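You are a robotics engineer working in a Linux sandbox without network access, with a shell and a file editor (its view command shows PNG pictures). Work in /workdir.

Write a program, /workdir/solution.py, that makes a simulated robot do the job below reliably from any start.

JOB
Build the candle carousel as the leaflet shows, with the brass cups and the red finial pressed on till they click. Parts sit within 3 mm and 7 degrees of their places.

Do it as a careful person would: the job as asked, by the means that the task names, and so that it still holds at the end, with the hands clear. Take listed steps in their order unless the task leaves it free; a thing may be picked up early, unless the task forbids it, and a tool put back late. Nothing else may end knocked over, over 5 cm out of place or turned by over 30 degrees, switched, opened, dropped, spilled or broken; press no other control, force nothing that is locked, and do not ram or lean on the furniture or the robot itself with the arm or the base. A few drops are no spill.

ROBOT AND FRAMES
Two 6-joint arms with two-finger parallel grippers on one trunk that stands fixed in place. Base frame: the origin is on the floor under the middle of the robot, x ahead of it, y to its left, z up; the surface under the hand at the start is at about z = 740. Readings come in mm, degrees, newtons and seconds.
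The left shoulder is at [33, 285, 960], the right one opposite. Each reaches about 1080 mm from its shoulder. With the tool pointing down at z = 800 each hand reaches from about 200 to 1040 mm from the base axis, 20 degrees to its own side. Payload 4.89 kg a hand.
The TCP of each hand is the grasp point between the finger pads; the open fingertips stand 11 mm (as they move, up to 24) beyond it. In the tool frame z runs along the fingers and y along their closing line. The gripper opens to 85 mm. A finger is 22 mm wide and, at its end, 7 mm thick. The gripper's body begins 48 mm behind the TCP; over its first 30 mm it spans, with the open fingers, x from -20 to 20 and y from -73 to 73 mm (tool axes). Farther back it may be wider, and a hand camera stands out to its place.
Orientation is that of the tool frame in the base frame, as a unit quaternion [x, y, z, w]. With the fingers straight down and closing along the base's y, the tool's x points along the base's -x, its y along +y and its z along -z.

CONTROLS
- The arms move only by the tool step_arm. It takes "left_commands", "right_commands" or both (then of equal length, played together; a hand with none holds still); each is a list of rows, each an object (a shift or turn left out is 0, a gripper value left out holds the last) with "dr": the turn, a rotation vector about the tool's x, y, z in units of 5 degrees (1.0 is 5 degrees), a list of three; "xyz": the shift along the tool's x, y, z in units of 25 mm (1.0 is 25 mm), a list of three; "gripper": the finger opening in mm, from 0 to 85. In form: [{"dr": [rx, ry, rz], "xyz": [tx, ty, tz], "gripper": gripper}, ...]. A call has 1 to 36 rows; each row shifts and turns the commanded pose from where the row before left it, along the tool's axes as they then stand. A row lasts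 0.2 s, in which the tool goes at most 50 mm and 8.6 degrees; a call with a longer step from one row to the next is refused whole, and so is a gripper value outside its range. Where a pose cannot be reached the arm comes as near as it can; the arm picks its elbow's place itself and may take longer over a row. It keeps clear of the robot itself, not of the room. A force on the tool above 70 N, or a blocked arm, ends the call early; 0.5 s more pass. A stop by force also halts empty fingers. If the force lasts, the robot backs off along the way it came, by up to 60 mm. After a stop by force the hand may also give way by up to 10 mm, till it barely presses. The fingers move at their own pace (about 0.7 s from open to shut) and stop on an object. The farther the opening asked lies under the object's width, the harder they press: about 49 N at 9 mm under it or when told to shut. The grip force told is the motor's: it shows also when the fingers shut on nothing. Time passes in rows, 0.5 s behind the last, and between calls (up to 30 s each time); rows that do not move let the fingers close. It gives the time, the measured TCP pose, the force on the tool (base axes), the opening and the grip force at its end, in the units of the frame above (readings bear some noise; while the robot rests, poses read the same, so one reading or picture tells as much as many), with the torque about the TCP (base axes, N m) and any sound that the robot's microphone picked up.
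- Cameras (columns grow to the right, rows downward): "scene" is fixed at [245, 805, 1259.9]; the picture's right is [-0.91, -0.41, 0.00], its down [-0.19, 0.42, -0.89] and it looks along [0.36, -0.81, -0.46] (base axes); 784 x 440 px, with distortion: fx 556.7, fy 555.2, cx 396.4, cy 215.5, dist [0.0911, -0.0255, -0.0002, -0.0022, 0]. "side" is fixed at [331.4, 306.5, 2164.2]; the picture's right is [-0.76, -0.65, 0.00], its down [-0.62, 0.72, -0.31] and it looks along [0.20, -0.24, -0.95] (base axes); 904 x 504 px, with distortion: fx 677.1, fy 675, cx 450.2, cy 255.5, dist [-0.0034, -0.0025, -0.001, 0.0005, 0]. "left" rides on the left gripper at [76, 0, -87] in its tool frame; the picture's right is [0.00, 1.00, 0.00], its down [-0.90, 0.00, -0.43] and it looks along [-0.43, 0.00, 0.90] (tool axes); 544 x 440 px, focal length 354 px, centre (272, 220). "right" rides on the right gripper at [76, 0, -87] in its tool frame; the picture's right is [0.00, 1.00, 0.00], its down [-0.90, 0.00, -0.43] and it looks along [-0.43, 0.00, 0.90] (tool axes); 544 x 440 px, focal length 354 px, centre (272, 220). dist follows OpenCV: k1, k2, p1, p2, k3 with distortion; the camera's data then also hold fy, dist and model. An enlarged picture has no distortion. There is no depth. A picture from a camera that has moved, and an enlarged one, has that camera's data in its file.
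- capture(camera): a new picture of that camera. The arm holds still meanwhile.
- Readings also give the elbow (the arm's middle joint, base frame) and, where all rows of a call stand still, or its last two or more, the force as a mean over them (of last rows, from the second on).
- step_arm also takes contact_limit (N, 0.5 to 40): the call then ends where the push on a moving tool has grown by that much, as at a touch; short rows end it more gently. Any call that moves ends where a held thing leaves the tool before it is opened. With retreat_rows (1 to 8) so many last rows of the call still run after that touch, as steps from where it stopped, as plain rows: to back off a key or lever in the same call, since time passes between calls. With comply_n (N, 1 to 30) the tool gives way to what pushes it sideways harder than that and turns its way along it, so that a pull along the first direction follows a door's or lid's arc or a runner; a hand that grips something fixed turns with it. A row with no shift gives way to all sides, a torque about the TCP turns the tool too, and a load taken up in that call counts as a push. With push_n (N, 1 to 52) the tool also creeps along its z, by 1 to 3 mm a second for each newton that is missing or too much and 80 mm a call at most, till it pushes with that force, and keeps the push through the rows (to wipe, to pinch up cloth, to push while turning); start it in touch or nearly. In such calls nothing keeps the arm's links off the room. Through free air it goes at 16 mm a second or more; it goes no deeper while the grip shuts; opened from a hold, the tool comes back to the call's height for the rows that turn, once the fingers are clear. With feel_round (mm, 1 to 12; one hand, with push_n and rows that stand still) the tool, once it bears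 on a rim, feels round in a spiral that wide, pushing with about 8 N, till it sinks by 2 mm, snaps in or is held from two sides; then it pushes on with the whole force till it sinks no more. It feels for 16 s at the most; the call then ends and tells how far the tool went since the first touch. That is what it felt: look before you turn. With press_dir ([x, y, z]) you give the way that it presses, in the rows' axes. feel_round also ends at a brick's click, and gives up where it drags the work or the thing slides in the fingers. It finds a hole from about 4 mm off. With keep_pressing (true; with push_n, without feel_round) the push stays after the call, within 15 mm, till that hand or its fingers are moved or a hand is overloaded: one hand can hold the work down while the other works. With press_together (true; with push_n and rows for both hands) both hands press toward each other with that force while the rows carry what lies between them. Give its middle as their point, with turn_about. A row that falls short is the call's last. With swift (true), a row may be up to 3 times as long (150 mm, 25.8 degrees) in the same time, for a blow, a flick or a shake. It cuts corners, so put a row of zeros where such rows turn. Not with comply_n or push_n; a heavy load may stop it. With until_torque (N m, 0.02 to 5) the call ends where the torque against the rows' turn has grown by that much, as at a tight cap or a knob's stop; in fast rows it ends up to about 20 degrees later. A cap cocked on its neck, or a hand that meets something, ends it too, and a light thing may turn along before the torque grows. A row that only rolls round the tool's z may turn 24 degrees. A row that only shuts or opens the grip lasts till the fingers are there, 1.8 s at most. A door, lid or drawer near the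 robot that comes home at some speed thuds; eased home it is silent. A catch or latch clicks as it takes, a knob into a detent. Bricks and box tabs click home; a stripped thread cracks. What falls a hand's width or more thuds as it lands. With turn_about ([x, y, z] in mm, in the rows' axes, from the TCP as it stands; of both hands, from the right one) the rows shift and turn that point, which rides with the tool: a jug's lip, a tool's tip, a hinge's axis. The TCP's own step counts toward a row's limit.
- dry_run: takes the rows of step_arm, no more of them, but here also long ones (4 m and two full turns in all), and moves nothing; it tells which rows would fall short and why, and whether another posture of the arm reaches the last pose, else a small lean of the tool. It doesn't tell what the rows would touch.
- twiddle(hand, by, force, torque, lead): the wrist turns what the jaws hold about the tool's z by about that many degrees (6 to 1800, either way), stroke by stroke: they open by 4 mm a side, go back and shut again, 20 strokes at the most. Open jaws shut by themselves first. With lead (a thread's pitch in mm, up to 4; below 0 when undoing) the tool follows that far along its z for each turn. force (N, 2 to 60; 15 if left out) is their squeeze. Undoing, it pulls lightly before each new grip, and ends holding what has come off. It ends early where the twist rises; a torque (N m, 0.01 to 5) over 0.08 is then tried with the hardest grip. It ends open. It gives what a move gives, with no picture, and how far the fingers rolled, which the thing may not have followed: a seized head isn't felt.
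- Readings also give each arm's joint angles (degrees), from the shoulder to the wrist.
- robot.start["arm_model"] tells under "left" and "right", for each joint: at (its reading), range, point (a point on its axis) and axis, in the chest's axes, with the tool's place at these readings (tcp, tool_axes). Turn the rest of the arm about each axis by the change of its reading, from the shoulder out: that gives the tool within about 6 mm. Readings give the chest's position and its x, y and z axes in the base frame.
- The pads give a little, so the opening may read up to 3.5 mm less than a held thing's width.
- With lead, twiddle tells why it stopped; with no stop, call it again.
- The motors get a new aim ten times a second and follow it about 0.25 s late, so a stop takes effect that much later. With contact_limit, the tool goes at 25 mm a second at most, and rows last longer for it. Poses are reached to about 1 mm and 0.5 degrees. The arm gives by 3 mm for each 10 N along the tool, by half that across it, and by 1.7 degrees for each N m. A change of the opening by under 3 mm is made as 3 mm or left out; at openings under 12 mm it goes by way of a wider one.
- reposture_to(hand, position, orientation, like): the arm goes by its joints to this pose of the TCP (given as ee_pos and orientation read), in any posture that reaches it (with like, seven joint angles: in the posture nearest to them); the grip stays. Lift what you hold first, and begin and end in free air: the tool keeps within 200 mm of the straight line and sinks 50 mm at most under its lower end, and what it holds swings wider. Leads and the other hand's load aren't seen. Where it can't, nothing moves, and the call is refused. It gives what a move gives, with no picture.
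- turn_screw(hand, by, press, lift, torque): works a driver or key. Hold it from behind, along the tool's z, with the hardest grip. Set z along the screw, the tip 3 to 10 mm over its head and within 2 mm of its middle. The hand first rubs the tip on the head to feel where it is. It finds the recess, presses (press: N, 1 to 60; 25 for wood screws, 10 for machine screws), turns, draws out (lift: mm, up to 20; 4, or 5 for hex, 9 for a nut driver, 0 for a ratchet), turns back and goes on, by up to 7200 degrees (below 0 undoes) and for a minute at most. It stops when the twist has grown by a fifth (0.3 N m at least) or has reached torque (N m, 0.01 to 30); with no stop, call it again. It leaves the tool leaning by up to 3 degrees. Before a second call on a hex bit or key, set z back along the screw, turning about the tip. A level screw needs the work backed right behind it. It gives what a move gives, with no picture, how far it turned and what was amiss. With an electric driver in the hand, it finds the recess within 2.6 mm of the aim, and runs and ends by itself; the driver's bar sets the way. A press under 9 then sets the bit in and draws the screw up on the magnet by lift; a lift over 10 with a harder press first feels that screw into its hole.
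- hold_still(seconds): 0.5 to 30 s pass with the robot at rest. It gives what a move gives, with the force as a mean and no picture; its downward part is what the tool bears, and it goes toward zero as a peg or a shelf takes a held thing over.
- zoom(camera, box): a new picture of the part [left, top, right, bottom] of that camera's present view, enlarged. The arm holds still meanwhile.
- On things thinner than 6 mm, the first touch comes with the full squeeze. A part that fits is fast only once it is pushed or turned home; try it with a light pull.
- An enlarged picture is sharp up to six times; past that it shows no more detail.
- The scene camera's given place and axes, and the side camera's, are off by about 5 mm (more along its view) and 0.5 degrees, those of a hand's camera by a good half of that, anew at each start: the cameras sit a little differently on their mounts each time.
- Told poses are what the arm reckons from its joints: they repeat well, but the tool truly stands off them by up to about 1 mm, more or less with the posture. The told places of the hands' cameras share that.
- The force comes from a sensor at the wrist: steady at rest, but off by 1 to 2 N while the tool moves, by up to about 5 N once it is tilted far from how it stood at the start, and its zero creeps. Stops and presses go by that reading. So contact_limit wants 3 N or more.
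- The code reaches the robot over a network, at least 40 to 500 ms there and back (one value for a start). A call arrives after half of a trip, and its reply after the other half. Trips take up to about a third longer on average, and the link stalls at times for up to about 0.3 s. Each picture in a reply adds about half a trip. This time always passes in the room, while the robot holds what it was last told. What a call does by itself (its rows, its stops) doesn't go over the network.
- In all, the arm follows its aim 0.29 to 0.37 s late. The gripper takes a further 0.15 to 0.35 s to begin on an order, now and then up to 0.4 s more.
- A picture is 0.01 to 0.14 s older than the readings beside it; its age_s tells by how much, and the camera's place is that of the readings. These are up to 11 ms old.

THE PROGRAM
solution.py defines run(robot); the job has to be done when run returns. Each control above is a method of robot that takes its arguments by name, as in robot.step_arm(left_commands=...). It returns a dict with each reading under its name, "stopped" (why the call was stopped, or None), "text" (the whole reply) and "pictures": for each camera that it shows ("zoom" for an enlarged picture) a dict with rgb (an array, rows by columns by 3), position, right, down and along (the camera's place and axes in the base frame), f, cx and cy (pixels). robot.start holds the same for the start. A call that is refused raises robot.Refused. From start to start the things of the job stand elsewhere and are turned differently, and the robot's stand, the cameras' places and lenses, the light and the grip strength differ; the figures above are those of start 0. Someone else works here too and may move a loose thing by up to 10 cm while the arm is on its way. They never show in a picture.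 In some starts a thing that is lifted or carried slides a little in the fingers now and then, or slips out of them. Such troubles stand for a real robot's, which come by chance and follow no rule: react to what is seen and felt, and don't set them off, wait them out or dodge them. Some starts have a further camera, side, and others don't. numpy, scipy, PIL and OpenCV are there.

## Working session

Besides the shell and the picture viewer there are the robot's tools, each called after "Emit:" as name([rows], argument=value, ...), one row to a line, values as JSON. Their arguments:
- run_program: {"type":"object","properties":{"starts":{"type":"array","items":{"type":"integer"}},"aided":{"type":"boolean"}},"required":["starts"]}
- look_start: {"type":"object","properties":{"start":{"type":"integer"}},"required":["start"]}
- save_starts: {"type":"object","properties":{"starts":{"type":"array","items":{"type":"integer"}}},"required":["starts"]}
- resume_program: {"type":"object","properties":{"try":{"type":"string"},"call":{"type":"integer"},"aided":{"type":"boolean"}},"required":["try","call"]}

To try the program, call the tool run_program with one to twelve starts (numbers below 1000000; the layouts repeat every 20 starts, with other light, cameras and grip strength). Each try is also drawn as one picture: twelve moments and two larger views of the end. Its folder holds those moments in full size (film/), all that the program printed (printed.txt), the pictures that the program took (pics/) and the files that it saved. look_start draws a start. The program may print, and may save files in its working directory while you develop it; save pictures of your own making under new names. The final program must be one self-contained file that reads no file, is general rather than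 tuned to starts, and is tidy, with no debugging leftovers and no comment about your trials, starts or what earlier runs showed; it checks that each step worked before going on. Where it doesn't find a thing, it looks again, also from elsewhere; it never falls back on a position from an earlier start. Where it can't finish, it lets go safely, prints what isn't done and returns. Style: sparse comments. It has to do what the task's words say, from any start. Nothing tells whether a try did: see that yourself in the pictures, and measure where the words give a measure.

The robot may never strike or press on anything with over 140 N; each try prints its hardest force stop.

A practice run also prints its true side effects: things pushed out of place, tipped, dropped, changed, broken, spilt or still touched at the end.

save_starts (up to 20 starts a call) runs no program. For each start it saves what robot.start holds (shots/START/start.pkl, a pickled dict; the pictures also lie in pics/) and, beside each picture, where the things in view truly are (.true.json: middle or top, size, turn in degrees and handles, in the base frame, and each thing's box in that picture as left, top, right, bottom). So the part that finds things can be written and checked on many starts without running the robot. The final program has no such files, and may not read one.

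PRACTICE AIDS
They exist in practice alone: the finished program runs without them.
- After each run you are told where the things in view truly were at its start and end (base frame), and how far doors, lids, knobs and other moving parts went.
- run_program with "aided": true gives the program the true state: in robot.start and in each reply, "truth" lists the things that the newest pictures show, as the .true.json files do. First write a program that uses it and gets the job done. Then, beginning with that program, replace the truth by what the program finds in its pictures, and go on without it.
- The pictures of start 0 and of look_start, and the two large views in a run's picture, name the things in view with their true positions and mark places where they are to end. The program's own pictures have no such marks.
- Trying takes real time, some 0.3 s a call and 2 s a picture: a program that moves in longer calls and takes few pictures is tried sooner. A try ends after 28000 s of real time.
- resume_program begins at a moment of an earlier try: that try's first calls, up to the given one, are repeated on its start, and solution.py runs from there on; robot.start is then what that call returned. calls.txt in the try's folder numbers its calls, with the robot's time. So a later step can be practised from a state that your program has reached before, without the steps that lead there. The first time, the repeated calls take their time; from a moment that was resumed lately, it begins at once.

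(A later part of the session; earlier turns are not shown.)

```bash
cd /workdir; sed -n 600,1230p solution.py
```

```text
    fit = fit_body(views, kind.solids, lambda x: nudged(pose, x), prior, search, others)
    return nudged(pose, fit.x), fit


def measure_lying(views, kind, pose, others, search):
    """As measure, for a part on its side that may point either way and rest at any of its tilts."""
    middle, level = carry(pose, UP * kind.height / 2) * [1, 1, 0], carry(pose, kind.cloud)[:, 2].min()
    reach, best = int(search * views[0].scale(middle)) + 1, (pose, 0.0)
    for tilt, ahead in product(kind.lies, heading(pose[:3, 2]) + np.array([0, 180])):
        poses = [moved(kind.resting(tilt, ahead + yaw, level), middle) for yaw in range(-30, 31, 10)]
        start = max(poses, key=lambda p: sum(outline_scores(view, kind.solids, p, others, reach).max()
                                             for view in views))
        fitted, fit = measure(views, kind, start, others, search, height=2, tilt=3, spin=12)
        best = max(best, (fitted, fit.support), key=lambda option: option[1])
    return best


def measure_anyhow(views, kind, places, others):
    """Likely poses of a part that may lean any way and whose middle is at one of the places."""
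    centre, core, starts = places.mean(0), kind.core, []
    steps = [np.round((view.pixels(places) - view.pixels(centre)) / view.coarseness(centre)).astype(int)
             for view in views]
    count = int(np.clip(core.height * 5, 150, 600))
    for index in range(count):
        axis = turn(z=137.5 * index) @ turn(y=np.degrees(np.arccos(1 - (2 * index + 1) / count)))
        pose, total = shift(*centre) @ axis @ shift(z=-core.height / 2), 0
        for view, step in zip(views, steps):
            reach = np.abs(step).max()
            total = total + outline_scores(view, core.solids, pose, [], reach)[tuple(step.T[::-1] + reach)]
        starts.append((total.max(), moved(pose, places[total.argmax()] - centre)))
    for _, pose in sorted(starts, key=lambda start: -start[0])[:10]:
        for _ in range(2):
            pose, _ = measure(views, core, pose, others, height=4, tilt=8, spin=8)
        if kind.period:
            pose, _ = measure(views, kind, best_turn(views, kind, pose, others), others, height=2, tilt=2)
        yield pose


def grain(view, points):
    """The wood's grain at a grid of points, evened out for light."""
    image = np.log(view.sample(view.opponent, view.pixels(points))[..., 0] + 10)
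    return cv2.GaussianBlur(image, (0, 0), 1) - cv2.GaussianBlur(image, (0, 0), 6)


def patch_offset(patch, area):
    """Where a patch lies in a larger area, from its middle; None if that is unclear."""
    scores = cv2.matchTemplate(area, patch, cv2.TM_CCOEFF_NORMED)
    row, column = np.unravel_index(scores[1:-1, 1:-1].argmax(), np.subtract(scores.shape, 2))
    s = scores[row:row + 3, column:column + 3]
    twist = (s[2, 2] + s[0, 0] - s[0, 2] - s[2, 0]) / 4
    bend = -np.array([[s[1] @ [1, -2, 1], twist], [twist, s[:, 1] @ [1, -2, 1]]])
    if s[1, 1] < 0.7 or np.linalg.eigvalsh(bend)[0] < 0.001:
        return None
    slope = np.array([s[1, 2] - s[1, 0], s[2, 1] - s[0, 1]]) / 2
    return np.array([column, row]) + 1 - len(scores) // 2 + np.linalg.solve(bend, slope)


def camera_mount(views, base):
    """How the camera sits on the hand, such that all views agree on the base's grain; or None."""
    steps = np.arange(-200, 201) / 2
    grid = carry(base, np.stack([*np.meshgrid(steps, steps), np.full((401, 401), BASE_TOP)], -1))
    spots = [(i, j) for i in range(75, 326, 25) for j in range(75, 326, 25)
             if 60 < np.hypot(i - 200, j - 200) < 132]

    def mounted(x):
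        return [view.calibrate(frame(turn(*x[3:])[:3, :3], x[:3]), view.arm.level) for view in views]

    def misses(x):
        places = np.array([view.on_level(uv, BASE_TOP) for view, uv in zip(mounted(x), pixels)])
        return (places - places.mean(0))[..., :2].ravel()

    x = np.zeros(6)
    for reach in (44, 24):
        images, matches = [grain(view, grid) for view in mounted(x)], []
        for i, j in spots:
            offsets = [patch_offset(images[0][i - 20:i + 21, j - 20:j + 21],
                                    image[i - reach:i + reach + 1, j - reach:j + reach + 1]) for image in images]
            if all(offset is not None for offset in offsets):
                matches.append([view.pixels(grid[i, j] + base[:3, :2] @ offset / 2)
                                for view, offset in zip(views, offsets)])
        if len(matches) < 8:
            return None
        pixels = np.swapaxes(matches, 0, 1)
        x = least_squares(misses, x, loss="soft_l1", f_scale=0.2).x
    return frame(turn(*x[3:])[:3, :3], x[:3]) if np.median(np.abs(misses(x))) < 0.3 else None


# ---------------------------------------------------------------- arms

DOWN = frame(np.diag([-1.0, 1.0, -1.0]))
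TABLE = 740.0
NEAREST_WRIST, RIGHTMOST_WRIST, FARTHEST = 170.0, -560.0, 980.0
STILL = {"xyz": [0, 0, 0]}


class Trouble(Exception):
    """A step went wrong in a way that a fresh look and another try may mend."""


def pointing(position, yaw):
    return shift(*position) @ turn(z=yaw) @ DOWN


def rotation_vector(matrix):
    return Rotation.from_matrix(matrix[:3, :3]).as_rotvec(degrees=True)


def lean_of(axis):
    """The rotation vector that tips the vertical onto the axis."""
    return unit(np.cross(UP, axis)) * angle_between(UP, axis)


def lean_and_yaw(tool):
    lean = lean_of(-tool[:3, 2])
    return lean, heading(-(turn(*-lean) @ tool)[:3, 0])


def plumb(tool):
    return pointing(tool[:3, 3], lean_and_yaw(tool)[1])


class Chain:
    """The arm's kinematics, without its dummy joint."""

    USED = [0, 1, 3, 4, 5, 6]

    def __init__(self, model, chest):
        self.home, self.limits, points, axes = (np.array(model[key], float)[self.USED]
                                                for key in ("at", "range", "point", "axis"))
        self.points, self.axes = carry(chest, points), unit(axes @ chest[:3, :3].T)
        u, _, vt = np.linalg.svd(np.array(model["tool_axes"]).T)
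        self.tool = chest @ frame(u @ vt, model["tcp"])

    def forward(self, q):
        turns = Rotation.from_rotvec(self.axes * (q - self.home)[:, None], degrees=True).as_matrix()
        pose, points, axes = np.eye(4), [], []
        for point, axis, rotation in zip(self.points, self.axes, turns):
            points.append(carry(pose, point))
            axes.append(pose[:3, :3] @ axis)
            pose = pose @ frame(rotation, point - rotation @ point)
        return pose @ self.tool, np.array(points), np.array(axes)

    def solve(self, goal, q):
        """Joint angles near q that reach the goal with room to spare, or None."""
        for _ in range(25):
            pose, points, axes = self.forward(q)
            error = np.r_[(goal - pose)[:3, 3] / 300, np.radians(rotation_vector(goal @ inverse(pose)))]
            if np.abs(error).max() < 2e-3:
                spare = np.minimum(q - self.limits[:, 0], self.limits[:, 1] - q)
                bent = q[2] > 16 and abs(np.sin(np.radians(q[4]))) > 0.3
                return q if spare.min() > 4 and bent else None
            jacobian = np.c_[np.cross(axes, pose[:3, 3] - points) / 300, axes]
            step = jacobian @ np.linalg.solve(jacobian.T @ jacobian + 1e-4 * np.eye(6), error)
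            q = q + np.degrees(step * min(1, 0.5 / np.abs(step).max()))
        return None


class Arm:
    """Poses are kept in the frame of the camera's told pose, which the pictures share."""

    def __init__(self, robot, side):
        start = robot.start
        self.robot, self.side, self.reply = robot, side, start
        chest = frame(np.array(start["chest axes"]).T, start["chest position"])
        self.chain = Chain(start["arm_model"][side], shift(z=-TABLE) @ chest)
        self.mount, self.level, self.bias = np.eye(4), TABLE, -TABLE * UP
        self.aim = self.tool
        self.home = self.tool, np.array(self.reading("joint angles"))[Chain.USED]
        self.load, self.held, self.width = None, None, 0.0
        self.looks, self.snapped = 0, False

    def reading(self, name):
        return self.reply[f"{self.side}_{name}"]

    @property
    def tool(self):
        return frame(Rotation.from_quat(self.reading("orientation")).as_matrix(),
                     self.reading("ee_pos") + self.bias)

    @property
    def gap(self):
        return float(np.clip(self.reading("finger_gap"), 0, 85))

    @property
    def emptied(self):
        return self.gap < self.width - 5

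    @property
    def force(self):
        return np.array(self.reply.get(f"{self.side}_mean force", self.reading("force")))

    def outward(self, tool):
        """The yaw at which the wrist is in the middle of its turn."""
        offset = tool[:2, 3] - self.chain.points[0, :2]
        aside = np.degrees(np.arcsin(min(1, 135 / np.linalg.norm(offset))))
        return heading(offset) + aside * np.sign(self.chain.points[0, 1])

    def twist(self, tool):
        return abs(wrap(lean_and_yaw(tool)[1] - self.outward(tool)))

    def between(self, start, goal, fractions):
        """Poses on the straight way, turning the way round that the wrist can."""
        ends = []
        for tool in (start, goal):
            lean, yaw = lean_and_yaw(tool)
            ends.append(np.r_[tool[:3, 3], lean, self.outward(tool) + wrap(yaw - self.outward(tool))])
        a, b = ends
        return [spun(pointing(v[:3], v[6]), *v[3:6]) for v in a + np.outer(fractions, b - a)]

    def leg(self, start, goal, pace=40.0, eased=True):
        poses = [start] + self.between(start, goal, np.arange(1, 5) / 4)
        swing = sum(np.linalg.norm(rotation_vector(a.T @ b)) for a, b in zip(poses, poses[1:]))
        length = max(np.linalg.norm((goal - start)[:3, 3]) / pace, swing / 7.5)
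        count = max(1, int(np.ceil(length * (1.5 if eased else 1))))
        s = np.arange(1, count + 1) / count
        return self.between(start, goal, s * s * (3 - 2 * s) if eased else s)

    def links(self, tool):
        """Points along the forearm and the wrist at this pose, or None if it is out of reach."""
        start, q = self.home
        for pose in self.between(start, tool, (0.35, 0.7, 1)):
            q = self.chain.solve(pose, q)
            if q is None:
                return None
        joints = self.chain.forward(q)[1][2:]
        if joints[1:, 0].min() < NEAREST_WRIST or joints[:, 1].min() < RIGHTMOST_WRIST:
            return None
        elbow, first, second, _ = joints
        return np.r_[np.linspace(elbow, first, 14), np.linspace(first, second, 5),
                     np.linspace(second, carry(tool, (0, 0, -245)), 4)]

    def within_reach(self, tool):
        """The pose, drawn toward the shoulder if it is too far out."""
        inward = unit((self.chain.points[0] - tool[:3, 3]) * [1, 1, 0])
        poses = (moved(tool, inward * way) for way in range(0, 160, 10))
        return next((pose for pose in poses if self.links(pose) is not None), tool)

    def send(self, rows, **options):
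        self.reply = self.robot.step_arm(**{f"{self.side}_commands": rows}, **options)
        self.snapped |= "snap" in self.reply.get("heard", "")
        return self.reply["stopped"]

    def rows(self, poses):
        steps = [inverse(a) @ b for a, b in zip([self.aim] + poses, poses)]
        return [{"xyz": (step[:3, 3] / 25).tolist(), "dr": (rotation_vector(step) / 5).tolist()}
                for step in steps]

    def follow(self, poses, gap=None, **options):
        """Runs through the poses; gives why it was stopped, or None."""
        for first in range(0, len(poses), 36):
            rows = self.rows(poses[first:first + 36])
            if gap is not None:
                rows[0]["gripper"] = float(gap)
            stopped = self.send(rows, **options)
            self.aim = self.tool if stopped else poses[first:first + 36][-1]
            if self.load and self.emptied:
                raise Trouble(f"the {self.load.kind.name} has slipped out")
            if stopped:
                return stopped
        return None

    def move(self, *waypoints, gap=None, pace=40.0, rest=2):
        poses = []
        for start, goal in zip((self.aim, *waypoints), waypoints):
            if np.abs(goal - start).max() > 1e-3:
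                poses += self.leg(start, goal, pace) + [goal]
        stopped = self.follow(poses + [waypoints[-1]] * max(rest, not poses), gap)
        miss = np.linalg.norm((self.tool - self.aim)[:3, 3])
        if stopped or miss > 6:
            self.aim = self.tool
            raise Trouble(f"the {self.side} arm did not get there ({stopped or f'{miss:.0f} mm off'})")
        if rest:
            self.aim, = self.between(self.aim, self.tool, [0.3])

    def feel(self, goal, limit, pace):
        """Goes straight to the goal, pace mm a row; tells whether it was stopped on the way."""
        start = self.aim
        stopped = self.follow(self.leg(start, goal, pace, eased=False), contact_limit=limit)
        if stopped:
            way = unit((goal - start)[:3, 3])
            self.aim = moved(start, way * (way @ (self.aim - start)[:3, 3]))
        return bool(stopped)

    def sink(self, depth, limit, pace):
        return self.feel(raised(self.aim, -depth), limit, pace)

    def press(self, force):
        """Pushes down in steps, yielding sideways, till the force or a snap comes; then eases off."""
        for _ in range(14):
            push = self.force
            if self.snapped or push[2] > force:
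                break
            goal = moved(self.aim, [*(0.1 * push[:2]), -min(4, 0.4 * (force - push[2]) + 0.5)])
            if self.follow([goal] * 4):
                break
        self.follow(self.leg(self.aim, raised(self.aim, (self.tool - self.aim)[2, 3]), 6))

    def grip(self, gap):
        self.send([{**STILL, "gripper": float(np.clip(gap, 0, 85))}, STILL, STILL])

    def look(self, centre=None, size=None):
        """A picture; enlarged, if given a point and the size in mm to show round it."""
        if centre is None:
            picture = self.robot.capture(camera=self.side)["pictures"][self.side]
        else:
            x, y, depth = carry(inverse(self.tool @ CAMERA_ON_TOOL @ self.mount), centre)
            full = np.array([WIDTH, HEIGHT])
            half = full / 2 * np.clip(size * FOCAL / depth / HEIGHT, 1 / 6, 1)
            middle = np.clip(full / 2 + np.array([x, y]) * FOCAL / depth, half, full - half)
            frame_box = np.r_[middle - half, middle + half].tolist()
            picture = self.robot.zoom(camera=self.side, box=frame_box)["pictures"]["zoom"]
        view = View(picture, self, self.gap)
        self.looks += 1
        self.rebase((view.tool - self.tool)[:3, 3] / self.looks)
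        return view

    def rebase(self, change):
        self.bias, self.aim = self.bias + change, moved(self.aim, change)

    def relevel(self, rise):
        self.level += rise
        self.rebase(-rise * UP)


# ---------------------------------------------------------------- the bench

ROOMY, LINK_RADIUS, WRIST_MARGIN = 25.0, 75.0, 7.0


@dataclass(eq=False)
class Thing:
    """local is its pose on its host, or on the table if it has none."""
    kind: Kind
    local: np.ndarray
    host: object = None
    seat: int = None

    @property
    def pose(self):
        return self.host.pose @ self.local if self.host else self.local

    @pose.setter
    def pose(self, pose):
        self.local = inverse(self.host.pose) @ pose if self.host else pose

    @property
    def tilt(self):
        return angle_between(self.pose[:3, 2], UP)

    @property
    def middle(self):
        return carry(self.pose, UP * self.kind.height / 2)

    @property
    def cloud(self):
        return carry(self.pose, self.kind.cloud)


class Space:
    """Tells how much room an arm has among the given things."""

    def __init__(self, arm, things):
        self.arm = arm
        self.tree = KDTree(np.concatenate([[(0, 0, -1000)]] + [thing.cloud for thing in things]),
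                           balanced_tree=False)
        self.slabs = [(thing.kind.solids[:1], thing.pose) for thing in things if thing.kind in (BASE, BLOCK)]

    def distance(self, points, limit):
        if hidden(points[points[:, 2] < BASE_TOP], 1e5 * UP, self.slabs).any():
            return 0.0
        return min(self.tree.query(points, distance_upper_bound=limit)[0].min(), limit)

    def room(self, tools, gap, loaded=False):
        """The least clearance over the poses, up to ROOMY; negative if one can't be taken."""
        hand, least = hand_cloud(round(gap)), ROOMY
        if loaded and self.arm.load:
            hand = np.r_[hand, carry(self.arm.held, self.arm.load.kind.cloud[::3])]
        wrist = hand[:, 2] < -69
        for tool in tools:
            links, points = self.arm.links(tool), carry(tool, hand)
            if links is None or points[:, 2].min() < 1 or points[hand[:, 2] < -30, 2].min() < 8:
                return -1.0
            least = min(least, self.distance(points[~wrist], ROOMY), links[:, 2].min() - LINK_RADIUS,
                        self.distance(points[wrist], ROOMY + WRIST_MARGIN) - WRIST_MARGIN,
                        self.distance(links, ROOMY + LINK_RADIUS) - LINK_RADIUS)
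            if least < 2:
                break
        return least

    def route(self, goal, gap):
        """Waypoints to the goal, crossing at the lowest height that has room, if need be with the tool plumb."""
        arm, best = self.arm, (0.0, None)
        enough = min(ROOMY, *(self.room([end], gap, True) for end in (arm.aim, goal))) - 2
        lowest = max(arm.aim[2, 3], goal[2, 3])
        for ends in ((arm.aim, goal), (plumb(arm.aim), plumb(goal))):
            for height in np.arange(lowest, max(480, lowest + 1), 25):
                tops = [arm.within_reach(raised(end, height - end[2, 3])) for end in ends]
                rising, crossing, sinking = (arm.leg(a, b, 20, eased=False)
                                             for a, b in zip([arm.aim, *tops], [*tops, goal]))
                across = self.room(crossing, gap, True)
                if across > best[0] and self.room(rising + sinking, gap, True) >= max(min(enough, 8), 0):
                    best = across, [*tops, goal]
                if best[0] >= ROOMY:
                    return best[1]
        if best[1] is None:
            raise Trouble(f"the {arm.side} arm has no clear way")
        return best[1]


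# ---------------------------------------------------------------- finding

CELL, CORNER, CELLS = 4.0, np.array([140.0, -520.0]), (240, 355)
TOPS = {BASE: BASE_TOP, BLOCK: 22.0, TURNTABLE: 8.0}


def probes(kind, stance):
    """Points that should show a kind's colour, and points round them that should not."""
    if kind is LEAFLET:
        ys = np.linspace(-200, 200, 12)
        beside = [(x, y, 0) for x in (5, 15, 25) for y in (-245, -225, 225, 245)]
        return (np.array([(5 + 0.58 * z, y, z) for y in ys for z in (3, 12, 45)]),
                np.array([(-10, y, 0) for y in ys] + beside))
    solid = kind.solids[0]
    skin = np.random.default_rng(0).permutation(solid.surface(solid.radius / 10))
    points, normals = carry(stance, skin[:, :3]), skin[:, 3:] @ stance[:3, :3].T
    count, margin = 24 + int(solid.radius / 3), min(8 + solid.radius / 4, 25)
    return ((points - 2.5 * normals)[normals[:, 2] > -0.5][:count],
            (points + margin * unit(normals * [1, 1, 0]))[np.abs(normals[:, 2]) < 0.8][:count * 2 // 3])


def colour_maps(views, kind, known):
    """Layers for each view: where it shows the kind's colour, and where nothing known accounts for that."""
    colour, maps = kind.solids[0].colour, {}
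    alike = [([solid for solid in thing.kind.solids
               if thing.kind is LEAFLET or COLOURS.get(solid.colour) is COLOURS[colour]], thing.pose)
             for thing in known]
    for view in views:
        free = view.unmasked([view.gripper, *alike])
        if colour == "pine":
            free *= 1 - np.maximum(view.coloured("red"), view.coloured("green"))
        maps[view] = np.dstack([view.coloured(colour) * free, free])
    return maps


def colour_peaks(maps, kind, poses, area, count):
    """The places in the area at which one of the poses suits the colour best, each after its score."""
    left, top, width, height = cv2.boundingRect(np.uint8(area > 0))
    if not width:
        return
    corner, probed = CORNER + CELL * np.array([left, top]), [probes(kind, pose) for pose in poses]
    margin = int(max(np.abs(points[:, :2]).max() for pair in probed for points in pair) / CELL) + 1

    @lru_cache
    def layer(z):
        """The views laid over one another on a level plane, in half cells."""
        x, y = corner - margin * CELL
        plane, size = [[CELL / 2, 0, x], [0, CELL / 2, y], [0, 0, z], [0, 0, 1]], np.add([width, height], 2 * margin)
        return sum(cv2.warpPerspective(image, view.projection @ plane, 2 * size,
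                                       flags=cv2.INTER_LINEAR | cv2.WARP_INVERSE_MAP) for view, image in maps.items())

    def share(points):
        """For each cell, the share of the points that show the colour if set down there."""
        steps = np.round(points / [CELL / 2, CELL / 2, 3]).astype(int) + [2 * margin, 2 * margin, 0]
        sums = sum(layer(3 * z)[y:y + 2 * height:2, x:x + 2 * width:2] for x, y, z in steps)
        return sums[..., 0] / (sums[..., 1] + 0.25 * len(points))

    scores = np.array([share(inner) - 0.5 * share(outer) for inner, outer in probed])
    best, which = scores.max(0) * area[top:top + height, left:left + width], scores.argmax(0)
    for _ in range(count):
        row, column = np.unravel_index(best.argmax(), best.shape)
        yield best[row, column], moved(poses[which[row, column]], [*(corner + CELL * np.array([column, row])), 0])
        cv2.circle(best, (int(column), int(row)), int((min(kind.solids[0].radius, 80) / 2 + 10) / CELL), 0, -1)


def cells_under(points):
    area = np.zeros(CELLS[::-1], np.float32)
    return cv2.fillConvexPoly(area, cv2.convexHull(np.int32((points[:, :2] - CORNER) / CELL + 0.5)), 1)


def stances(kind, known):
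    """Sets of poses, one for each way that a thing may rest, each with how likely it is in each cell."""
    table = cells_under(np.array(list(product((600 * (kind is LEAFLET), FARTHEST), (-2000, 2000)))))
    for base in (thing for thing in known if kind.host and thing.kind is BASE):
        offsets = CORNER + CELL * np.indices(CELLS).T - base.pose[:2, 3]
        table *= 1 - np.minimum(np.sum(offsets ** 2, 2) / 1200 ** 2, 0.6)
    yaws = range(0, 180, 15) if kind.period == 180 else [0]
    yield [turn(z=yaw) @ shift(z=SOCKET * (kind is CANDLE)) for yaw in yaws], table
    if kind.lies:
        yield [kind.resting(kind.lies[0], yaw) for yaw in range(0, 360, 20)], table * (1 if kind is FINIAL else 0.85)
    for thing in (thing for thing in known if kind.host and thing.kind in TOPS):
        level = thing.pose[2, 3] + TOPS[thing.kind]
        area = 0.8 * cells_under(carry(thing.pose, thing.kind.solids[0].corners))
        yield [shift(z=level + up) for up in range(0, 200 if thing.kind is BASE else 1, 10)], area
        if kind.lies:
            yield [kind.resting(kind.lies[0], yaw, level) for yaw in range(0, 360, 20)], area


def examine(views, kind, pose, others):
    """The pose fitted to the views that show it best, and how well their edges bear it out."""
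    shown = {view: len(view.trace(kind.solids, pose, others)[0]) for view in views}
    views = [view for view in sorted(views, key=shown.get, reverse=True)[:3] if shown[view] > 6]
    if not views:
        return pose, 0.0
    if pose[2, 2] < 0.8:
        return measure_lying(views, kind, pose, others, search=4 + kind.radius / 8)
    shape = kind.core if kind.period in (45, 120) else kind
    pose, fit = measure(views, shape, pose, others, search=4 + shape.radius / 8, height=2,
                        spin=1 if kind is LEAFLET else 8)
    if shape is not kind:
        pose, fit = measure(views, kind, best_turn(views, kind, pose, others), others, height=2)
    return pose, fit.support


def clash(thing, other):
    """Whether the thing would stand in the other one."""
    if thing.kind is other.kind is LEAFLET:
        return apart(thing.pose, other.pose) < 400
    core = thing.kind.solids[0]
    middle = carry(thing.pose, core.centre)
    if other.kind in (LEAFLET, BASE, TURNTABLE):
        return hidden(middle[None], middle + 300 * UP, [(other.kind.solids[:1], other.pose)])[0]
    least = max(18, 0.7 * core.radius) if other.kind is thing.kind else 18 * (other.kind is not BLOCK)
    return np.linalg.norm(carry(other.pose, other.kind.solids[0].centre) - middle) < least


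def find(views, kind, count, known, least):
    """Up to count more things of a kind whose colour and outline match by at least so much."""
    maps, others = colour_maps(views, kind, known), [(thing.kind.solids, thing.pose) for thing in known]
    peaks = [peak for poses, area in stances(kind, known) for peak in colour_peaks(maps, kind, poses, area, count + 5)]
    matches, found = [], []
    for colour, pose in sorted(peaks, key=lambda peak: -peak[0]):
        if 0.9 * colour < (found[-1][0] if len(found) == count else least):
            break
        if not any(clash(Thing(kind, pose), other) for other in known):
            pose, support = examine(views, kind, pose, others)
            matches.append((support * colour, Thing(kind, pose)))
        found = []
        for score, thing in sorted(matches, key=lambda match: -match[0]):
            taken = known + [other for _, other in found]
            if score > least and len(found) < count and not any(clash(thing, other) for other in taken):
                found.append((score, thing))
    return [thing for _, thing in found]


# ---------------------------------------------------------------- grips

@dataclass
class Grip:
    """local is the tool's pose in the thing's frame, gap the opening to come with."""
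    arm: Arm
    thing: Thing
    local: np.ndarray
    width: float
    gap: float

    @property
    def tool(self):
        return self.thing.pose @ self.local

    @property
    def approach(self):
        return self.arm.between(self.tool, hover(self.thing, self.tool), (0, 0.25, 0.6, 1))


def hover(thing, tool):
    """The pose, drawn upward along its pads, at which the hand clears the thing."""
    way = unit(UP - tool[2, 1] * tool[:3, 1])
    lowest = carry(tool, hand_cloud(30))[:, 2].min()
    return moved(tool, way * (thing.cloud[:, 2].max() + 15 - lowest) / way[2])


def pinch(thing, tips, slack=1.5):
    """The tool's pose and the width with the fingertips there; None if the pads get no firm hold."""
    x, y, z = carry(inverse(tips) @ thing.pose, thing.kind.core.cloud).T
    near, firm = y[(np.abs(x) < 13) & (z < 2)], y[(np.abs(x) < 8) & (z < -2) & (z > -36)]
    if not len(firm) or np.ptp(near) > min(np.ptp(firm) + slack, 79):
        return None
    return tips @ shift(y=(near.max() + near.min()) / 2, z=-finger_reach(np.ptp(near))), np.ptp(near)


def lowered(thing, poses):
    """Those fingertip poses that close level, each a little lower but clear of what the thing lies on."""
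    floor = thing.cloud[:, 2].min()
    return [raised(tips, max(floor + 2.5 + 11 * abs(tips[2, 0]) - tips[2, 3], -4))
            for tips in poses if abs(tips[2, 1]) < 0.05]


def grips(thing):
    """Sets of what pinch gives, the best set first. Pitch is the tool's angle to the thing's axis."""
    kind, along = thing.kind, turn(z=heading(thing.pose[:3, 2]))
    pose = thing.pose if kind.period else shift(*thing.pose[:3, 3]) @ along @ turn(y=thing.tilt)
    rolls = np.arange(22.5, 360, 45) if kind is FAN else np.arange(0, 360, 15)

    def pitched(heights, pitches):
        return [pose @ shift(z=height) @ turn(z=roll) @ turn(y=pitch) @ DOWN
                for height, pitch, roll in product(heights, pitches, rolls)]

    ends = [shift(*thing.middle) @ along @ turn(z=yaw) @ turn(y=lean) @ DOWN
            for yaw in (-90, 90) for lean in (-20, 0, 20) if 70 < thing.tilt < 115]
    sides = lowered(thing, pitched(kind.waists, np.outer((55, 70, 85, 100, 115, 135), (1, -1)).ravel()))
    others = lowered(thing, pitched(kind.waists, (-155, 155, 180)) + ends)
    for poses in (*(pitched([kind.tips + pitch / 5], {pitch, -pitch}) for pitch in (0, 15, 30)),
                  lowered(thing, pitched(kind.waists[:1], (52, 58))),  # these can stand it up, camera on top
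                  sides, others,
                  [moved(tips, unit(tips[:3, 0] * [1, 1, 0]) * aside)
                   for tips in pitched([kind.tips], [0]) + sides + others for aside in (-6, 6)]):
        found = [pinch(thing, tips) for tips in poses if tips[2, 2] < -0.63 and abs(tips[2, 1]) < 0.6]
        if any(found):
            yield [grip for grip in found if grip]


def rough_grips(thing):
    """Slantwise pinches for a part that lies against something; they hold it or turn it away."""
    for asides in ((0,), (-4, 4), (-8, 8), (-12, 12)):
        poses = [shift(*thing.middle) @ turn(z=yaw) @ shift(x=aside) @ turn(y=lean) @ DOWN
                 for aside, yaw, lean in product(asides, range(0, 360, 10), (0, -20, 20))]
        yield [grip for tips in lowered(thing, poses) if (grip := pinch(thing, tips, slack=20))]


# ---------------------------------------------------------------- the job

OPENING, SQUEEZE, PUSH = 16.0, 10.0, 55.0
SEEN, SURE = 0.45, 0.7
SETBACKS, MOST_STEPS = 12, 120
CONTENTS = {LEAFLET: 2, BASE: 1, FAN: 1, TURNTABLE: 1, CLOCK: 1, BLOCK: 1, CANDLE: 3, TREE: 3, CUP: 3,
            FINIAL: 1, COLUMN: 1, BEARING: 1, DOME: 1}
SURVEY = {"left": [(560, 130), (790, 130), (790, 420), (560, 420)], "right": [(560, -200), (790, -200)]}
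SURVEY_SHIFTS = np.array([(0, 0), (-40, 60), (-150, -20), (30, -60), (-100, -130), (-200, 90)])


def viewpoint(point, distance, yaw, lean=0.0):
```

```bash
cd /workdir; sed -n 1230,1830p solution.py
```

```text
def viewpoint(point, distance, yaw, lean=0.0):
    """The tool's pose from which the camera has the point in the middle of its picture."""
    tool = turn(z=yaw) @ turn(y=lean) @ DOWN
    return moved(tool, point - carry(tool @ CAMERA_ON_TOOL, (0, 0, distance)))


def extent(kind):
    return max(2 * kind.radius, 0.8 * kind.height) + 45


def sits(kind, pose, seat):
    miss = inverse(seat) @ pose
    twist = wrap(heading(miss[:3, 0]), kind.period) if kind.period else 0
    return np.linalg.norm(miss[:3, 3]) < 2.8 and angle_between(miss[:3, 2], UP) < 5 and abs(twist) < 5


class Bench:
    """The arms, and what is known of the things on the table."""

    def __init__(self, robot):
        self.robot, self.arms = robot, [Arm(robot, side) for side in ("left", "right")]
        self.things, self.busy, self.views = [], list(self.arms), []
        self.surveys, self.setbacks, self.sought = 0, 0, set()

    def every(self, kind):
        return [thing for thing in self.things if thing.kind is kind]

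    def fitted(self, *kinds):
        return [thing for thing in self.things if thing.host and thing.kind in (kinds or STEPS)]

    def bodies(self, *without):
        return [(thing.kind.solids, thing.pose) for thing in self.things if thing not in without]

    def space(self, arm, *without):
        return Space(arm, [thing for thing in self.things if thing not in without])

    def forget(self, things):
        self.things = [thing for thing in self.things if thing not in things]

    @property
    def base(self):
        if not self.every(BASE):
            raise Trouble("the base is not in sight")
        return self.every(BASE)[0]

    # ------------------------------------------------------------ getting about

    def go(self, arm, goal, gap=None):
        route = self.space(arm).route(goal, max(arm.gap, gap or 0))
        arm.move(*route, gap=gap, pace=25 if arm.load else 40)

    def park(self, arm):
        side = np.sign(arm.chain.points[0, 1])
        self.go(arm, pointing((380, 35 + side * 515, 360), side * 20))
        self.busy.remove(arm)

    def use(self, arm):
        for other in [other for other in self.busy if other is not arm]:
            self.park(other)
        self.busy = [arm]
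        return arm

    def handiest(self, point):
        return min(self.arms, key=lambda arm: np.linalg.norm(point - arm.chain.points[0]) - 80 * (arm in self.busy))

    def step_aside(self, arm, tool, gap=None):
        """Goes above and beside a pose, for a view from another angle."""
        space = self.space(arm)
        poses = [arm.within_reach(raised(tool, up) @ shift(y=y)) for up in (40, 80, 130, 0) for y in (-55, 55)]
        self.go(arm, max(poses, key=lambda pose: min(space.room([pose], gap or arm.gap, True), 18)), gap)

    def circle(self, arm, point, size, stations, count):
        """Up to count views of a point, from those stations (distance, yaw, lean) that have room."""
        views, space, ahead = [], self.space(arm), arm.outward(shift(*point))
        for distance, yaw, lean in stations:
            poses = (viewpoint(point, distance + more, ahead + yaw + twist, lean)
                     for more in (0, 50, -30, 120) for twist in (0, -25, 25))
            pose = next((pose for pose in poses if space.room([pose], 85) >= ROOMY), None)
            if pose is not None and len(views) < count:
                self.go(arm, pose, 85)
                views.append(arm.look(point, size))
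        return views

    def look_round(self, point, size, distance, lean):
        stations = [(distance, yaw, tilt) for tilt in (lean, lean + 20) for yaw in (-100, 0, 100, 155, -155)]
        return self.circle(self.use(self.handiest(point)), point, size, stations, 3)

    # ------------------------------------------------------------ looking

    def survey(self):
        """Looks over the table from above, each time from other places."""
        aside = SURVEY_SHIFTS[self.surveys % len(SURVEY_SHIFTS)]
        self.surveys, self.views, self.sought = self.surveys + 1, [], set()
        for arm in sorted(self.arms, key=lambda arm: arm not in self.busy):
            self.use(arm)
            for spot in SURVEY[arm.side] + aside:
                self.go(arm, arm.within_reach(viewpoint(np.r_[spot, 0], 485, 0, 15)), 85)
                self.views.append(arm.look())
        before = [base.pose for base in self.every(BASE)]
        self.recognise()
        if before and apart(before[0], self.base.pose) > 3:
            self.orient(self.look_round(self.base.middle, 235, 320, 0), self.base, *self.fitted(TURNTABLE))

    def recognise(self):
        """Lists anew what the last survey shows; what has been fitted stays with the base."""
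        views = [view.calibrate(view.arm.mount, view.arm.level) for view in self.views]
        known = []
        for kind, count in CONTENTS.items():
            count -= len(self.fitted(kind))
            found = find(views, kind, count, known, 0.3 if kind.host else 0.15) if count else []
            if kind is BASE and self.every(BASE):
                base = self.base
                shifted = found and apart(found[0].pose, base.pose) > 8
                if shifted:
                    base.pose = moved(base.pose, (found[0].pose - base.pose)[:3, 3] * [1, 1, 0])
                showing = [view for view in views if view.inside(view.pixels(base.middle), 30)]
                self.orient(showing, *([base] if shifted else []), *self.fitted(TURNTABLE))
                found = [base] + self.fitted()
            elif not kind.host and self.surveys > 1:
                unseen = [old for old in self.every(kind) if all(apart(new.pose, old.pose) > 120 for new in found)]
                found = (unseen + found)[:count]
            known += found
        self.things = known

    def orient(self, views, *discs):
        """Refines the poses of the base or the turntable by their pegs and what stands on these."""
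        for disc in discs if views else ():
            riders = [thing for thing in self.fitted(TREE, CUP) if thing.host is disc]
            solids = [Lathe(solid.colour, solid.profile, thing.local[:3, 3])
                      for thing in riders for solid in thing.kind.solids]
            shape = replace(disc.kind, solids=disc.kind.solids + solids, period=360 if riders else 120)
            others = self.bodies(disc, *riders) + [body for view in views for body in view.load]
            pose, _ = measure(views, shape.core, disc.pose, others, search=6, height=0.1)
            pose, fit = measure(views, shape, best_turn(views, shape, pose, others), others, height=0.1)
            if fit.support > SEEN:
                disc.pose = pose

    def inspect(self, arm, thing, earlier=(), **unsure):
        """Looks at a thing from where the arm is and refines its pose; gives the view."""
        view = arm.look(thing.middle, extent(thing.kind))
        pose, fit = measure([view, *earlier], thing.kind, thing.pose, self.bodies(thing) + view.load, **unsure)
        if fit.support < SEEN:
            raise Trouble(f"the {thing.kind.name} is not where it was")
        thing.pose = pose
        return view

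    def study(self, thing, known):
        """Looks at a supposed part from three sides and finds how it lies; tells whether it is there."""
        kind, others = thing.kind, [(other.kind.solids, other.pose) for other in known]
        views = self.look_round(thing.middle, extent(kind) + 100, 230, 0)
        places = thing.middle + np.mgrid[-28:29:2, -28:29:2, -28:29:2].reshape(3, -1).T
        for other in known:
            places = places[(np.linalg.norm(places - other.middle, axis=1) > 14) & (places[:, 2] > 4)]

        def support(pose):
            if any(clash(Thing(kind, pose), other) for other in known) or carry(pose, kind.cloud)[:, 2].min() < -4:
                return 0.0
            fits = [measure([view], kind, pose, others, height=0.1)[1] for view in views]
            return sum(fit.support * fit.count for fit in fits) / (sum(fit.count for fit in fits) + 20)

        if len(views) < 2:
            return False
        poses = [measure(views, kind, raised(thing.pose, up), others, search=8, height=3, tilt=3, spin=8)[0]
                 for up in (0, -14)]
        if max(map(support, poses)) < SURE:
            poses += measure_anyhow(views, kind, places, others)
        thing.pose = max(poses, key=lambda pose: support(pose) + pose[2, 2] / 50)
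        return support(thing.pose) > SEEN

    def seek(self, kind):
        """Studies the likeliest places of the survey till all loose parts of a kind are made sure of."""
        self.sought.add(kind)
        known = [thing for thing in self.things if thing.host or thing.kind is not kind]
        missing = CONTENTS[kind] - len(self.fitted(kind))
        supposed = find(self.views, kind, missing + 3, known, 0.1)
        self.things = known + supposed
        for thing in supposed:
            if missing and self.study(thing, known):
                known, missing = known + [thing], missing - 1
        self.things = known

    def review(self):
        """Looks round the carousel; gives the parts that most views don't show in their places."""
        votes, top = Counter(), max(thing.cloud[:, 2].max() for thing in self.fitted())
        for view in self.look_round(carry(self.base.pose, UP * top / 2), 220 + top / 3, 260 + top / 2, -15):
            self.orient([view], self.base, *self.fitted(TURNTABLE))
            for thing in self.fitted(TREE, CANDLE, COLUMN, FAN):
                seat = thing.host.pose @ thing.kind.seats[thing.seat]
                pose, fit = measure([view], thing.kind, seat, self.bodies(thing), search=2, height=0.2, tilt=1)
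                if fit.count > 25:
                    votes[thing] += 1 if fit.support > SEEN and sits(thing.kind, pose, seat) else -1
        return [thing for thing, vote in votes.items() if vote < 0]

    def calibrate(self, arm):
        """Feels the base's height, then finds how the camera sits from several views of it."""
        self.use(arm)
        base = self.base
        ahead = arm.outward(base.pose)
        self.go(arm, arm.within_reach(viewpoint(carry(base.pose, UP * BASE_TOP), 300, ahead)), 85)
        self.inspect(arm, base, search=20, height=5)
        base.pose = raised(base.pose, -base.pose[2, 3])
        top = carry(base.pose, UP * BASE_TOP)

        spots = [carry(base.pose @ turn(z=60) @ seat, UP * finger_reach(0)) for seat in thirds(52, BASE_TOP)]
        spot = min(spots, key=lambda spot: np.linalg.norm(spot - arm.chain.points[0]))
        touch = pointing(spot, ahead + wrap(heading(spot - top) - ahead, 180))
        self.go(arm, raised(touch, 20), 0)
        if not arm.sink(35, 4, 2):
            raise Trouble("the base's top wasn't felt")
        arm.press(3)
        rise = (arm.tool - touch)[2, 3]
        arm.relevel(rise)
        arm.move(raised(arm.aim, 50), rest=0)

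        stations = (400, 0, 0), (260, 0, 0), (260, -115, 0), (260, 115, 0), (330, 0, -22), (330, 0, 22)
        views = self.circle(arm, top, 235, stations, 6)
        mount = camera_mount(views, base.pose) if len(views) >= 4 else None
        pose, fit = measure(views, BASE, base.pose, self.bodies(base), search=8, height=0.01)
        if mount is None or fit.support < 0.6:
            arm.relevel(-rise)
            raise Trouble("the views of the base don't agree")
        arm.mount, base.pose = mount, pose
        self.orient(views, base)

    def check_hold(self, arm):
        """Looks how the load sits in the fingers; a slide straight down is the likeliest change."""
        kind, held = arm.load.kind, arm.held
        view = arm.look(carry(arm.tool @ held, UP * kind.height / 2), extent(kind))

        def attempt(straight, down=0, tilt=0):
            def slid(x):
                return shift(x[0], x[1], down + x[2]) @ turn(y=tilt + x[3]) @ held @ turn(z=x[4])

            prior = [*((0.2, 0.3, 5, 0.2) if straight else (3, 0.3, 4, 4)), 1.5 if kind.period else 0.01]
            fit = fit_body([view], kind.solids, lambda x: view.tool @ slid(x), prior, 10, self.bodies())
            return fit.support - 0.06 * (not straight) - abs(tilt) / 300, slid(fit.x)

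        attempts = [attempt(True), attempt(False)]
        if max(support for support, _ in attempts) < 0.6:
            attempts += [attempt(straight, down) for straight in (True, False) for down in (6, 12)]
            attempts += [attempt(False, tilt=tilt) for tilt in range(-32, 33, 8) if tilt]
        support, held = max(attempts, key=lambda attempt: attempt[0])
        if support < SEEN:
            raise Trouble(f"the {kind.name} is askew in the fingers")
        change, arm.held = np.linalg.norm(carry(held, kind.cloud) - carry(arm.held, kind.cloud), axis=1), held
        return change.max() > 1.2


class Builder(Bench):
    def __init__(self, robot):
        super().__init__(robot)
        self.uncalibrated, self.area = self.arms[::-1], None
        self.lost, self.reviewed = True, False
        self.mishaps = Trouble, ValueError, robot.Refused  # ValueError: a fit without a solution

    # ------------------------------------------------------------ taking up and putting down

    def choose(self, things, goal=None, without=()):
        """The grip on one of the things that leaves the most room; None if there is none."""
        for opening, ways in ((OPENING, grips), (7, grips), (9, rough_grips)):
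            options = []
            for arm, thing in product(self.arms, things):
                delivers = goal is None or arm.links(pointing(goal[:3, 3] + 100 * UP, arm.outward(goal))) is not None
                space = self.space(arm, thing, *without)
                far = np.linalg.norm((thing.pose[:3, 3] - arm.chain.points[0])[:2])
                for rank, pinches in enumerate(ways(thing)):
                    before = len(options)
                    for tool, width in pinches:
                        grip = Grip(arm, thing, inverse(thing.pose) @ tool, width, min(round(width + opening), 85))
                        room = space.room(grip.approach, grip.gap)
                        cost = 12 * rank + 30 * (not delivers) + far / 100 + arm.twist(tool) / 60
                        if room > 0.5 + opening / 8:
                            options.append((min(room, 15) - cost, grip))
                    if len(options) > before:
                        break
            for _, grip in sorted(options, key=lambda option: -option[0])[:8]:
                with suppress(Trouble):
                    self.space(grip.arm, *without).route(grip.approach[-1], grip.gap)
                    return grip
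        return None

    def obstacles(self, thing, spared):
        """Parts that bar a grip on the thing and come away without force, undoing as few steps as possible."""
        near = [other for other in self.things if other.kind.host and other not in (thing, *spared)
                and not (other.host and other.kind.clicks) and apart(other.pose, thing.pose) < 250]
        stages = {other: STEPS.index(other.kind) if other.host else len(STEPS) for other in near}
        for stage in sorted(set(stages.values()), reverse=True):
            away = sorted((other for other in near if stages[other] >= stage), key=stages.get, reverse=True)
            grip = self.choose([thing], without=away)
            if grip:
                return [other for other in away if Space(grip.arm, [other]).room(grip.approach, grip.gap) < 3] or away
        return []

    def set_aside(self, thing, spared=()):
        """Puts a part on a free spot, after what stands on it or bars the way to it."""
        while riders := [other for other in self.things if other.host is thing]:
            self.set_aside(max(riders, key=lambda rider: rider.middle[2]), spared)
        while not (grip := self.choose([thing])):
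            obstacles = self.obstacles(thing, spared)
            if not obstacles or len(spared) > 3:
                raise Trouble(f"there is no room to grip the {thing.kind.name}")
            self.set_aside(obstacles[0], (thing, *spared))
        self.set_down(self.take(grip))

    def take(self, grip, lift=25):
        arm, thing = self.use(grip.arm), grip.thing
        name, unsure = thing.kind.name, dict(tilt=1.5, spin=8) if thing.tilt > 3 else {}
        self.step_aside(arm, hover(thing, grip.tool), grip.gap)
        view = self.inspect(arm, thing, search=14, height=3, **unsure)
        self.go(arm, hover(thing, grip.tool))
        self.inspect(arm, thing, [view], search=6, height=3, **unsure)
        arm.move(hover(thing, grip.tool), rest=0)
        if arm.feel(grip.tool, 5, 5):
            raise Trouble(f"the fingers met something at the {name}")
        arm.grip(grip.width - SQUEEZE)
        if not max(grip.width - 8, 4) < arm.gap < grip.width + 3:
            raise Trouble(f"the {name} is not between the fingers")
        if arm.gap < grip.width - 2:
            arm.grip(arm.gap - SQUEEZE)
        with suppress(Trouble):
            self.inspect(arm, thing, search=4, **unsure)
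        self.things.remove(thing)
        thing.local, thing.host = thing.pose, None
        arm.load, arm.held, arm.width = thing, inverse(arm.tool) @ thing.pose, arm.gap
        if lift:
            arm.move(raised(arm.aim, lift), pace=8, rest=0)
        return arm

    def let_go(self, arm):
        thing, arm.load = arm.load, None
        thing.pose = arm.tool @ arm.held
        self.things.append(thing)
        arm.grip(arm.width + OPENING)
        arm.move(hover(thing, arm.aim), pace=12)

    def resting_places(self, arm):
        """Tool poses that put the load on a free spot, as upright as the grip allows; the best first."""
        kind, space = arm.load.kind, self.space(arm)
        for tilt in (0, *kind.lies[:1], 180):
            rolls = (kind.resting(tilt) @ turn(z=roll) for roll in range(360 if tilt in kind.lies else 1))
            stance, options = min(rolls, key=lambda pose: (pose @ inverse(arm.held))[2, 2]), []
            for spot in self.area if (stance @ inverse(arm.held))[2, 2] < -0.4 else ():
                free = space.distance(spot[None] + 20 * UP, 230) - (kind.height / 2 if tilt else kind.radius)
                reach = max(np.linalg.norm((spot - other.chain.points[0])[:2]) for other in self.arms)
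                for yaw in range(0, 360, 30) if free > 30 else ():
                    tool = shift(*spot) @ turn(z=yaw) @ stance @ inverse(arm.held)
                    cost = apart(tool, arm.aim) / 30 + max(reach - 800, 0) / 10 + arm.twist(tool) / 30
                    options.append((min(free, 130) / 4 - cost, tool))
            for _, tool in sorted(options, key=lambda option: -option[0])[:200]:
                regrips = [pose for pose, _ in next(grips(Thing(kind, tool @ arm.held)), [])[:1]] if tilt else []
                needed = [raised(pose, up) for pose in [tool] + regrips for up in (3, 50)]
                if space.room(needed, arm.width + OPENING) > 12:
                    yield tool

    def set_down(self, arm):
        tool = next(self.resting_places(arm), arm.load.pose @ inverse(arm.held))
        place = tool @ arm.held
        self.go(arm, raised(tool, 15))
        with suppress(Trouble):
            if self.check_hold(arm):
                arm.move(raised(place @ inverse(arm.held), 15))
        arm.sink(25, 4, 1.2)
        self.let_go(arm)

    # ------------------------------------------------------------ fitting

    def lookout(self, arm, tool):
        """A pose above the given one from which the camera sees past the load."""
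        kind = arm.load.kind
        return arm.within_reach(raised(tool, max(kind.lead + 60, 110 - kind.tips))
                                @ shift(x=-40 if kind.radius < 30 else -55))

    def best_seat(self, arm, host, seat):
        """The seat turned so that the hand has the most room; None if this grip won't do."""
        kind, space = arm.load.kind, self.space(arm)

        def worth(seat):
            tool = host.pose @ seat @ inverse(arm.held)
            room = min(space.room([raised(tool, up) for up in (0, 30, 60)], arm.width + OPENING),
                       2 * space.room([self.lookout(arm, tool)], arm.width, True))
            return min(room, 15) - arm.twist(tool) / 40 if room > 2 else -np.inf

        best = max((seat @ turn(z=yaw) for yaw in np.arange(0, 360, kind.period or 15)), key=worth)
        return best if arm.held[2, 2] < -0.99 and worth(best) > -np.inf else None

    def insert(self, arm, host, seat):
        """Slides the load onto its seat, trying a little aside where it stands on the rim."""
        kind = arm.load.kind

        def goal():
            return host.pose @ seat @ inverse(arm.held)

        self.go(arm, self.lookout(arm, goal()))
        self.inspect(arm, self.base, search=10, height=0.2)
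        if host is not self.base:
            view = self.inspect(arm, host, search=4, height=0.2)
            if kind is TREE:
                self.orient([view], host)
        self.check_hold(arm)
        for aside in ((0, 0), (2, 0), (-2, 0), (0, 1.5), (0, -1.5), (4, 0), (-4, 0)):
            self.go(arm, raised(goal(), kind.lead + 8) @ shift(*aside))
            if self.check_hold(arm):
                arm.move(raised(goal(), kind.lead + 8) @ shift(*aside))
            arm.snapped = False
            arm.sink(kind.lead + 11, 4, 1.5)
            arm.press(8)
            if arm.snapped or (arm.tool - goal())[2, 3] < min(kind.lead - 4, 6):
                if kind.clicks:
                    arm.press(PUSH)
                return
            arm.move(raised(goal(), kind.lead + 8) @ shift(*aside), pace=5, rest=0)
        raise Trouble(f"the {kind.name} does not go on")

    def press_home(self, arm, thing):
        """Presses on the top of a part with the fingers nearly shut."""
        top, space = carry(thing.pose, UP * (thing.kind.height + finger_reach(12) + 6)), self.space(arm, thing)
        tools = [pointing(top, arm.outward(thing.pose) + wrap(yaw)) for yaw in range(0, 360, 15)]
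        above = max(tools, key=lambda tool: min(space.room([raised(tool, -18)], 12), 15) - arm.twist(tool) / 40)
        self.go(arm, above, 12)
        if arm.sink(24, 4, 1.5):
            arm.press(PUSH)
        arm.move(hover(thing, arm.aim), pace=8)
        if not arm.snapped:
            raise Trouble(f"the {thing.kind.name} does not click")

    def confirm(self, arm, thing, seat):
        """Looks whether a part that was just let go sits in its place, if need be twice."""
        for again in (False, True):
            if again:
                self.step_aside(arm, arm.aim)
            thing.pose = seat
            with suppress(Trouble):
                self.inspect(arm, thing, search=5, height=0.2, tilt=1)
                if sits(thing.kind, thing.pose, seat):
                    return
        raise Trouble(f"the {thing.kind.name} does not sit in its place")

    def fill(self, things, host, index):
        """Takes one of the things up and fits it, or else puts it down for a better grip."""
        grip = self.choose(things, host.pose)
        if grip is None:
            return self.set_aside(things[0])
        arm, thing, kind = self.take(grip), grip.thing, grip.thing.kind
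        seat = None if index is None else self.best_seat(arm, host, kind.seats[index])
        if seat is None:
            return self.set_down(arm)
        self.insert(arm, host, seat)
        if arm.snapped:
            thing.host, thing.seat = host, index
        self.let_go(arm)
        if not arm.snapped:
            self.confirm(arm, thing, host.pose @ kind.seats[index])
            if kind.clicks:
                self.press_home(arm, thing)
        thing.local, thing.host, thing.seat = kind.seats[index], host, index
        self.setbacks, self.reviewed = 0, False

    def align(self, turntable, twist):
        """Turns the turntable by one of its trees."""
        grip = self.choose(self.fitted(TREE))
        if grip is None:
            raise Trouble("there is no room to turn the turntable")
        arm, tree, steps = self.take(grip, lift=0), grip.thing, np.linspace(0, np.clip(twist, -25, 25), 8)
        arm.move(*(turntable.pose @ turn(z=step) @ inverse(turntable.pose) @ arm.aim for step in steps))
        turntable.pose = spun(turntable.pose, z=steps[-1])
        self.let_go(arm)
        tree.local, tree.host = TREE.seats[tree.seat], turntable

    def put_right(self):
        """Reviews the work. Whatever is out of place counts as loose, with what would bar the way to it."""
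        astray, turntable = self.review(), self.fitted(TURNTABLE)[0]
        twist = -wrap(heading((inverse(TURNTABLE.seats[0]) @ turntable.local)[:3, 0]), 120)
        twisted = len(self.fitted(TREE)) == 3 and abs(twist) > (5 if self.fitted(COLUMN) else 2 + self.setbacks / 2)
        if twisted or any(thing.kind is not FAN for thing in astray):
            astray += [thing for thing in self.fitted(COLUMN, FAN) if thing not in astray]
        if astray:
            self.forget(astray)
            raise Trouble("out of place or in the way: " + ", ".join(thing.kind.name for thing in astray))
        if twisted:
            self.align(turntable, twist)
        self.reviewed = not twisted

    # ------------------------------------------------------------ keeping on

    def clear(self):
        """Frees the hands and lifts them out of the work."""
        for arm in self.busy:
            arm.send([STILL] * 3)
            if arm.emptied:
                arm.load = None
            if not arm.load and arm.gap > 2 and arm.reading("finger_force") > 5:
                arm.grip(arm.gap + OPENING)
            if arm.aim[2, 3] < 300:
                arm.move(arm.within_reach(raised(arm.aim, 50)), pace=10, rest=0)
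            if arm.load:
                self.set_down(arm)

    def take_stock(self):
        """Makes sure that all is found, and notes spots among the parts, where the table is known to go on."""
        self.recognise()
        for kind, count in CONTENTS.items():
            if len(self.every(kind)) < (count if kind.host else 1) and self.surveys < 4:
                raise Trouble(f"a {kind.name} is not in sight")
        parts = [thing for thing in self.things if thing.kind.host] + [self.base]
        planes = ConvexHull(np.concatenate([thing.cloud[::9, :2] for thing in parts])).equations
        grid = np.mgrid[380:800:30, -400:420:30, 0:1].reshape(3, -1).T
        self.area = grid[(grid[:, :2] @ planes[:, :2].T + planes[:, 2]).max(1) < 25]

    def vacancy(self):
        """The kind, host and seat that come next in the leaflet."""
        for kind in STEPS:
            hosts = [self.base] if kind.host is BASE else self.fitted(kind.host)
            for host, index in product(hosts, range(len(kind.seats))):
                if not any(thing.host is host and thing.seat == index for thing in self.fitted(kind)):
                    return kind, host, index

    def next_step(self):
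        if self.lost:
            self.clear()
            self.survey()
            self.lost = False
        if self.uncalibrated:
            self.calibrate(self.uncalibrated[0])
            self.uncalibrated, self.setbacks = self.uncalibrated[1:], 0
            return
        if self.area is None:
            self.take_stock()
        kind, host, index = self.vacancy()
        loose = [thing for thing in self.things if thing.kind.host and not thing.host]
        strays = [thing for thing in loose if np.linalg.norm(thing.middle[:2] - self.base.pose[:2, 3]) < BASE.radius]
        first = max(strays, key=lambda thing: thing.middle[2]).kind if strays else kind
        things = [thing for thing in strays or loose if thing.kind is first]
        doubtful = self.setbacks > (2 if strays else 0) or not strays and kind in (COLUMN, FINIAL)
        if self.setbacks and first not in self.sought:
            self.seek(first)
        elif doubtful and not self.reviewed and self.fitted(TREE):
            self.put_right()
        elif not things:
            raise Trouble(f"no loose {kind.name} is in sight")
        else:
            self.fill(things, host, index if first is kind else None)

    def build(self):
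        """Works through the steps, with a fresh look after each trouble."""
        for _ in range(MOST_STEPS):
            if self.fitted(FINIAL) or self.setbacks > SETBACKS:
                break
            try:
                self.next_step()
            except self.mishaps as trouble:
                print(f"Looking again: {trouble}")
                self.lost, self.reviewed, self.setbacks = True, False, self.setbacks + 1

    def finish(self):
        """Empties the hands, takes a last look, draws the arms back and tells what is missing."""
        with suppress(*self.mishaps):
            self.clear()
        for arm in self.busy:
            with suppress(*self.mishaps):
                if arm.load:
                    arm.sink(arm.aim[2, 3], 4, 2)
                    self.let_go(arm)
        with suppress(*self.mishaps):
            if self.fitted(FINIAL):
                self.forget(self.review())
        for arm in list(self.busy):
            with suppress(*self.mishaps):
                self.park(arm)
        for kind in STEPS:
            missing = CONTENTS[kind] - len(self.fitted(kind))
            if missing:
                print(f"Not in place: {missing} x {kind.name}")


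def run(robot):
    builder = Builder(robot)
    builder.build()
    builder.finish()
```

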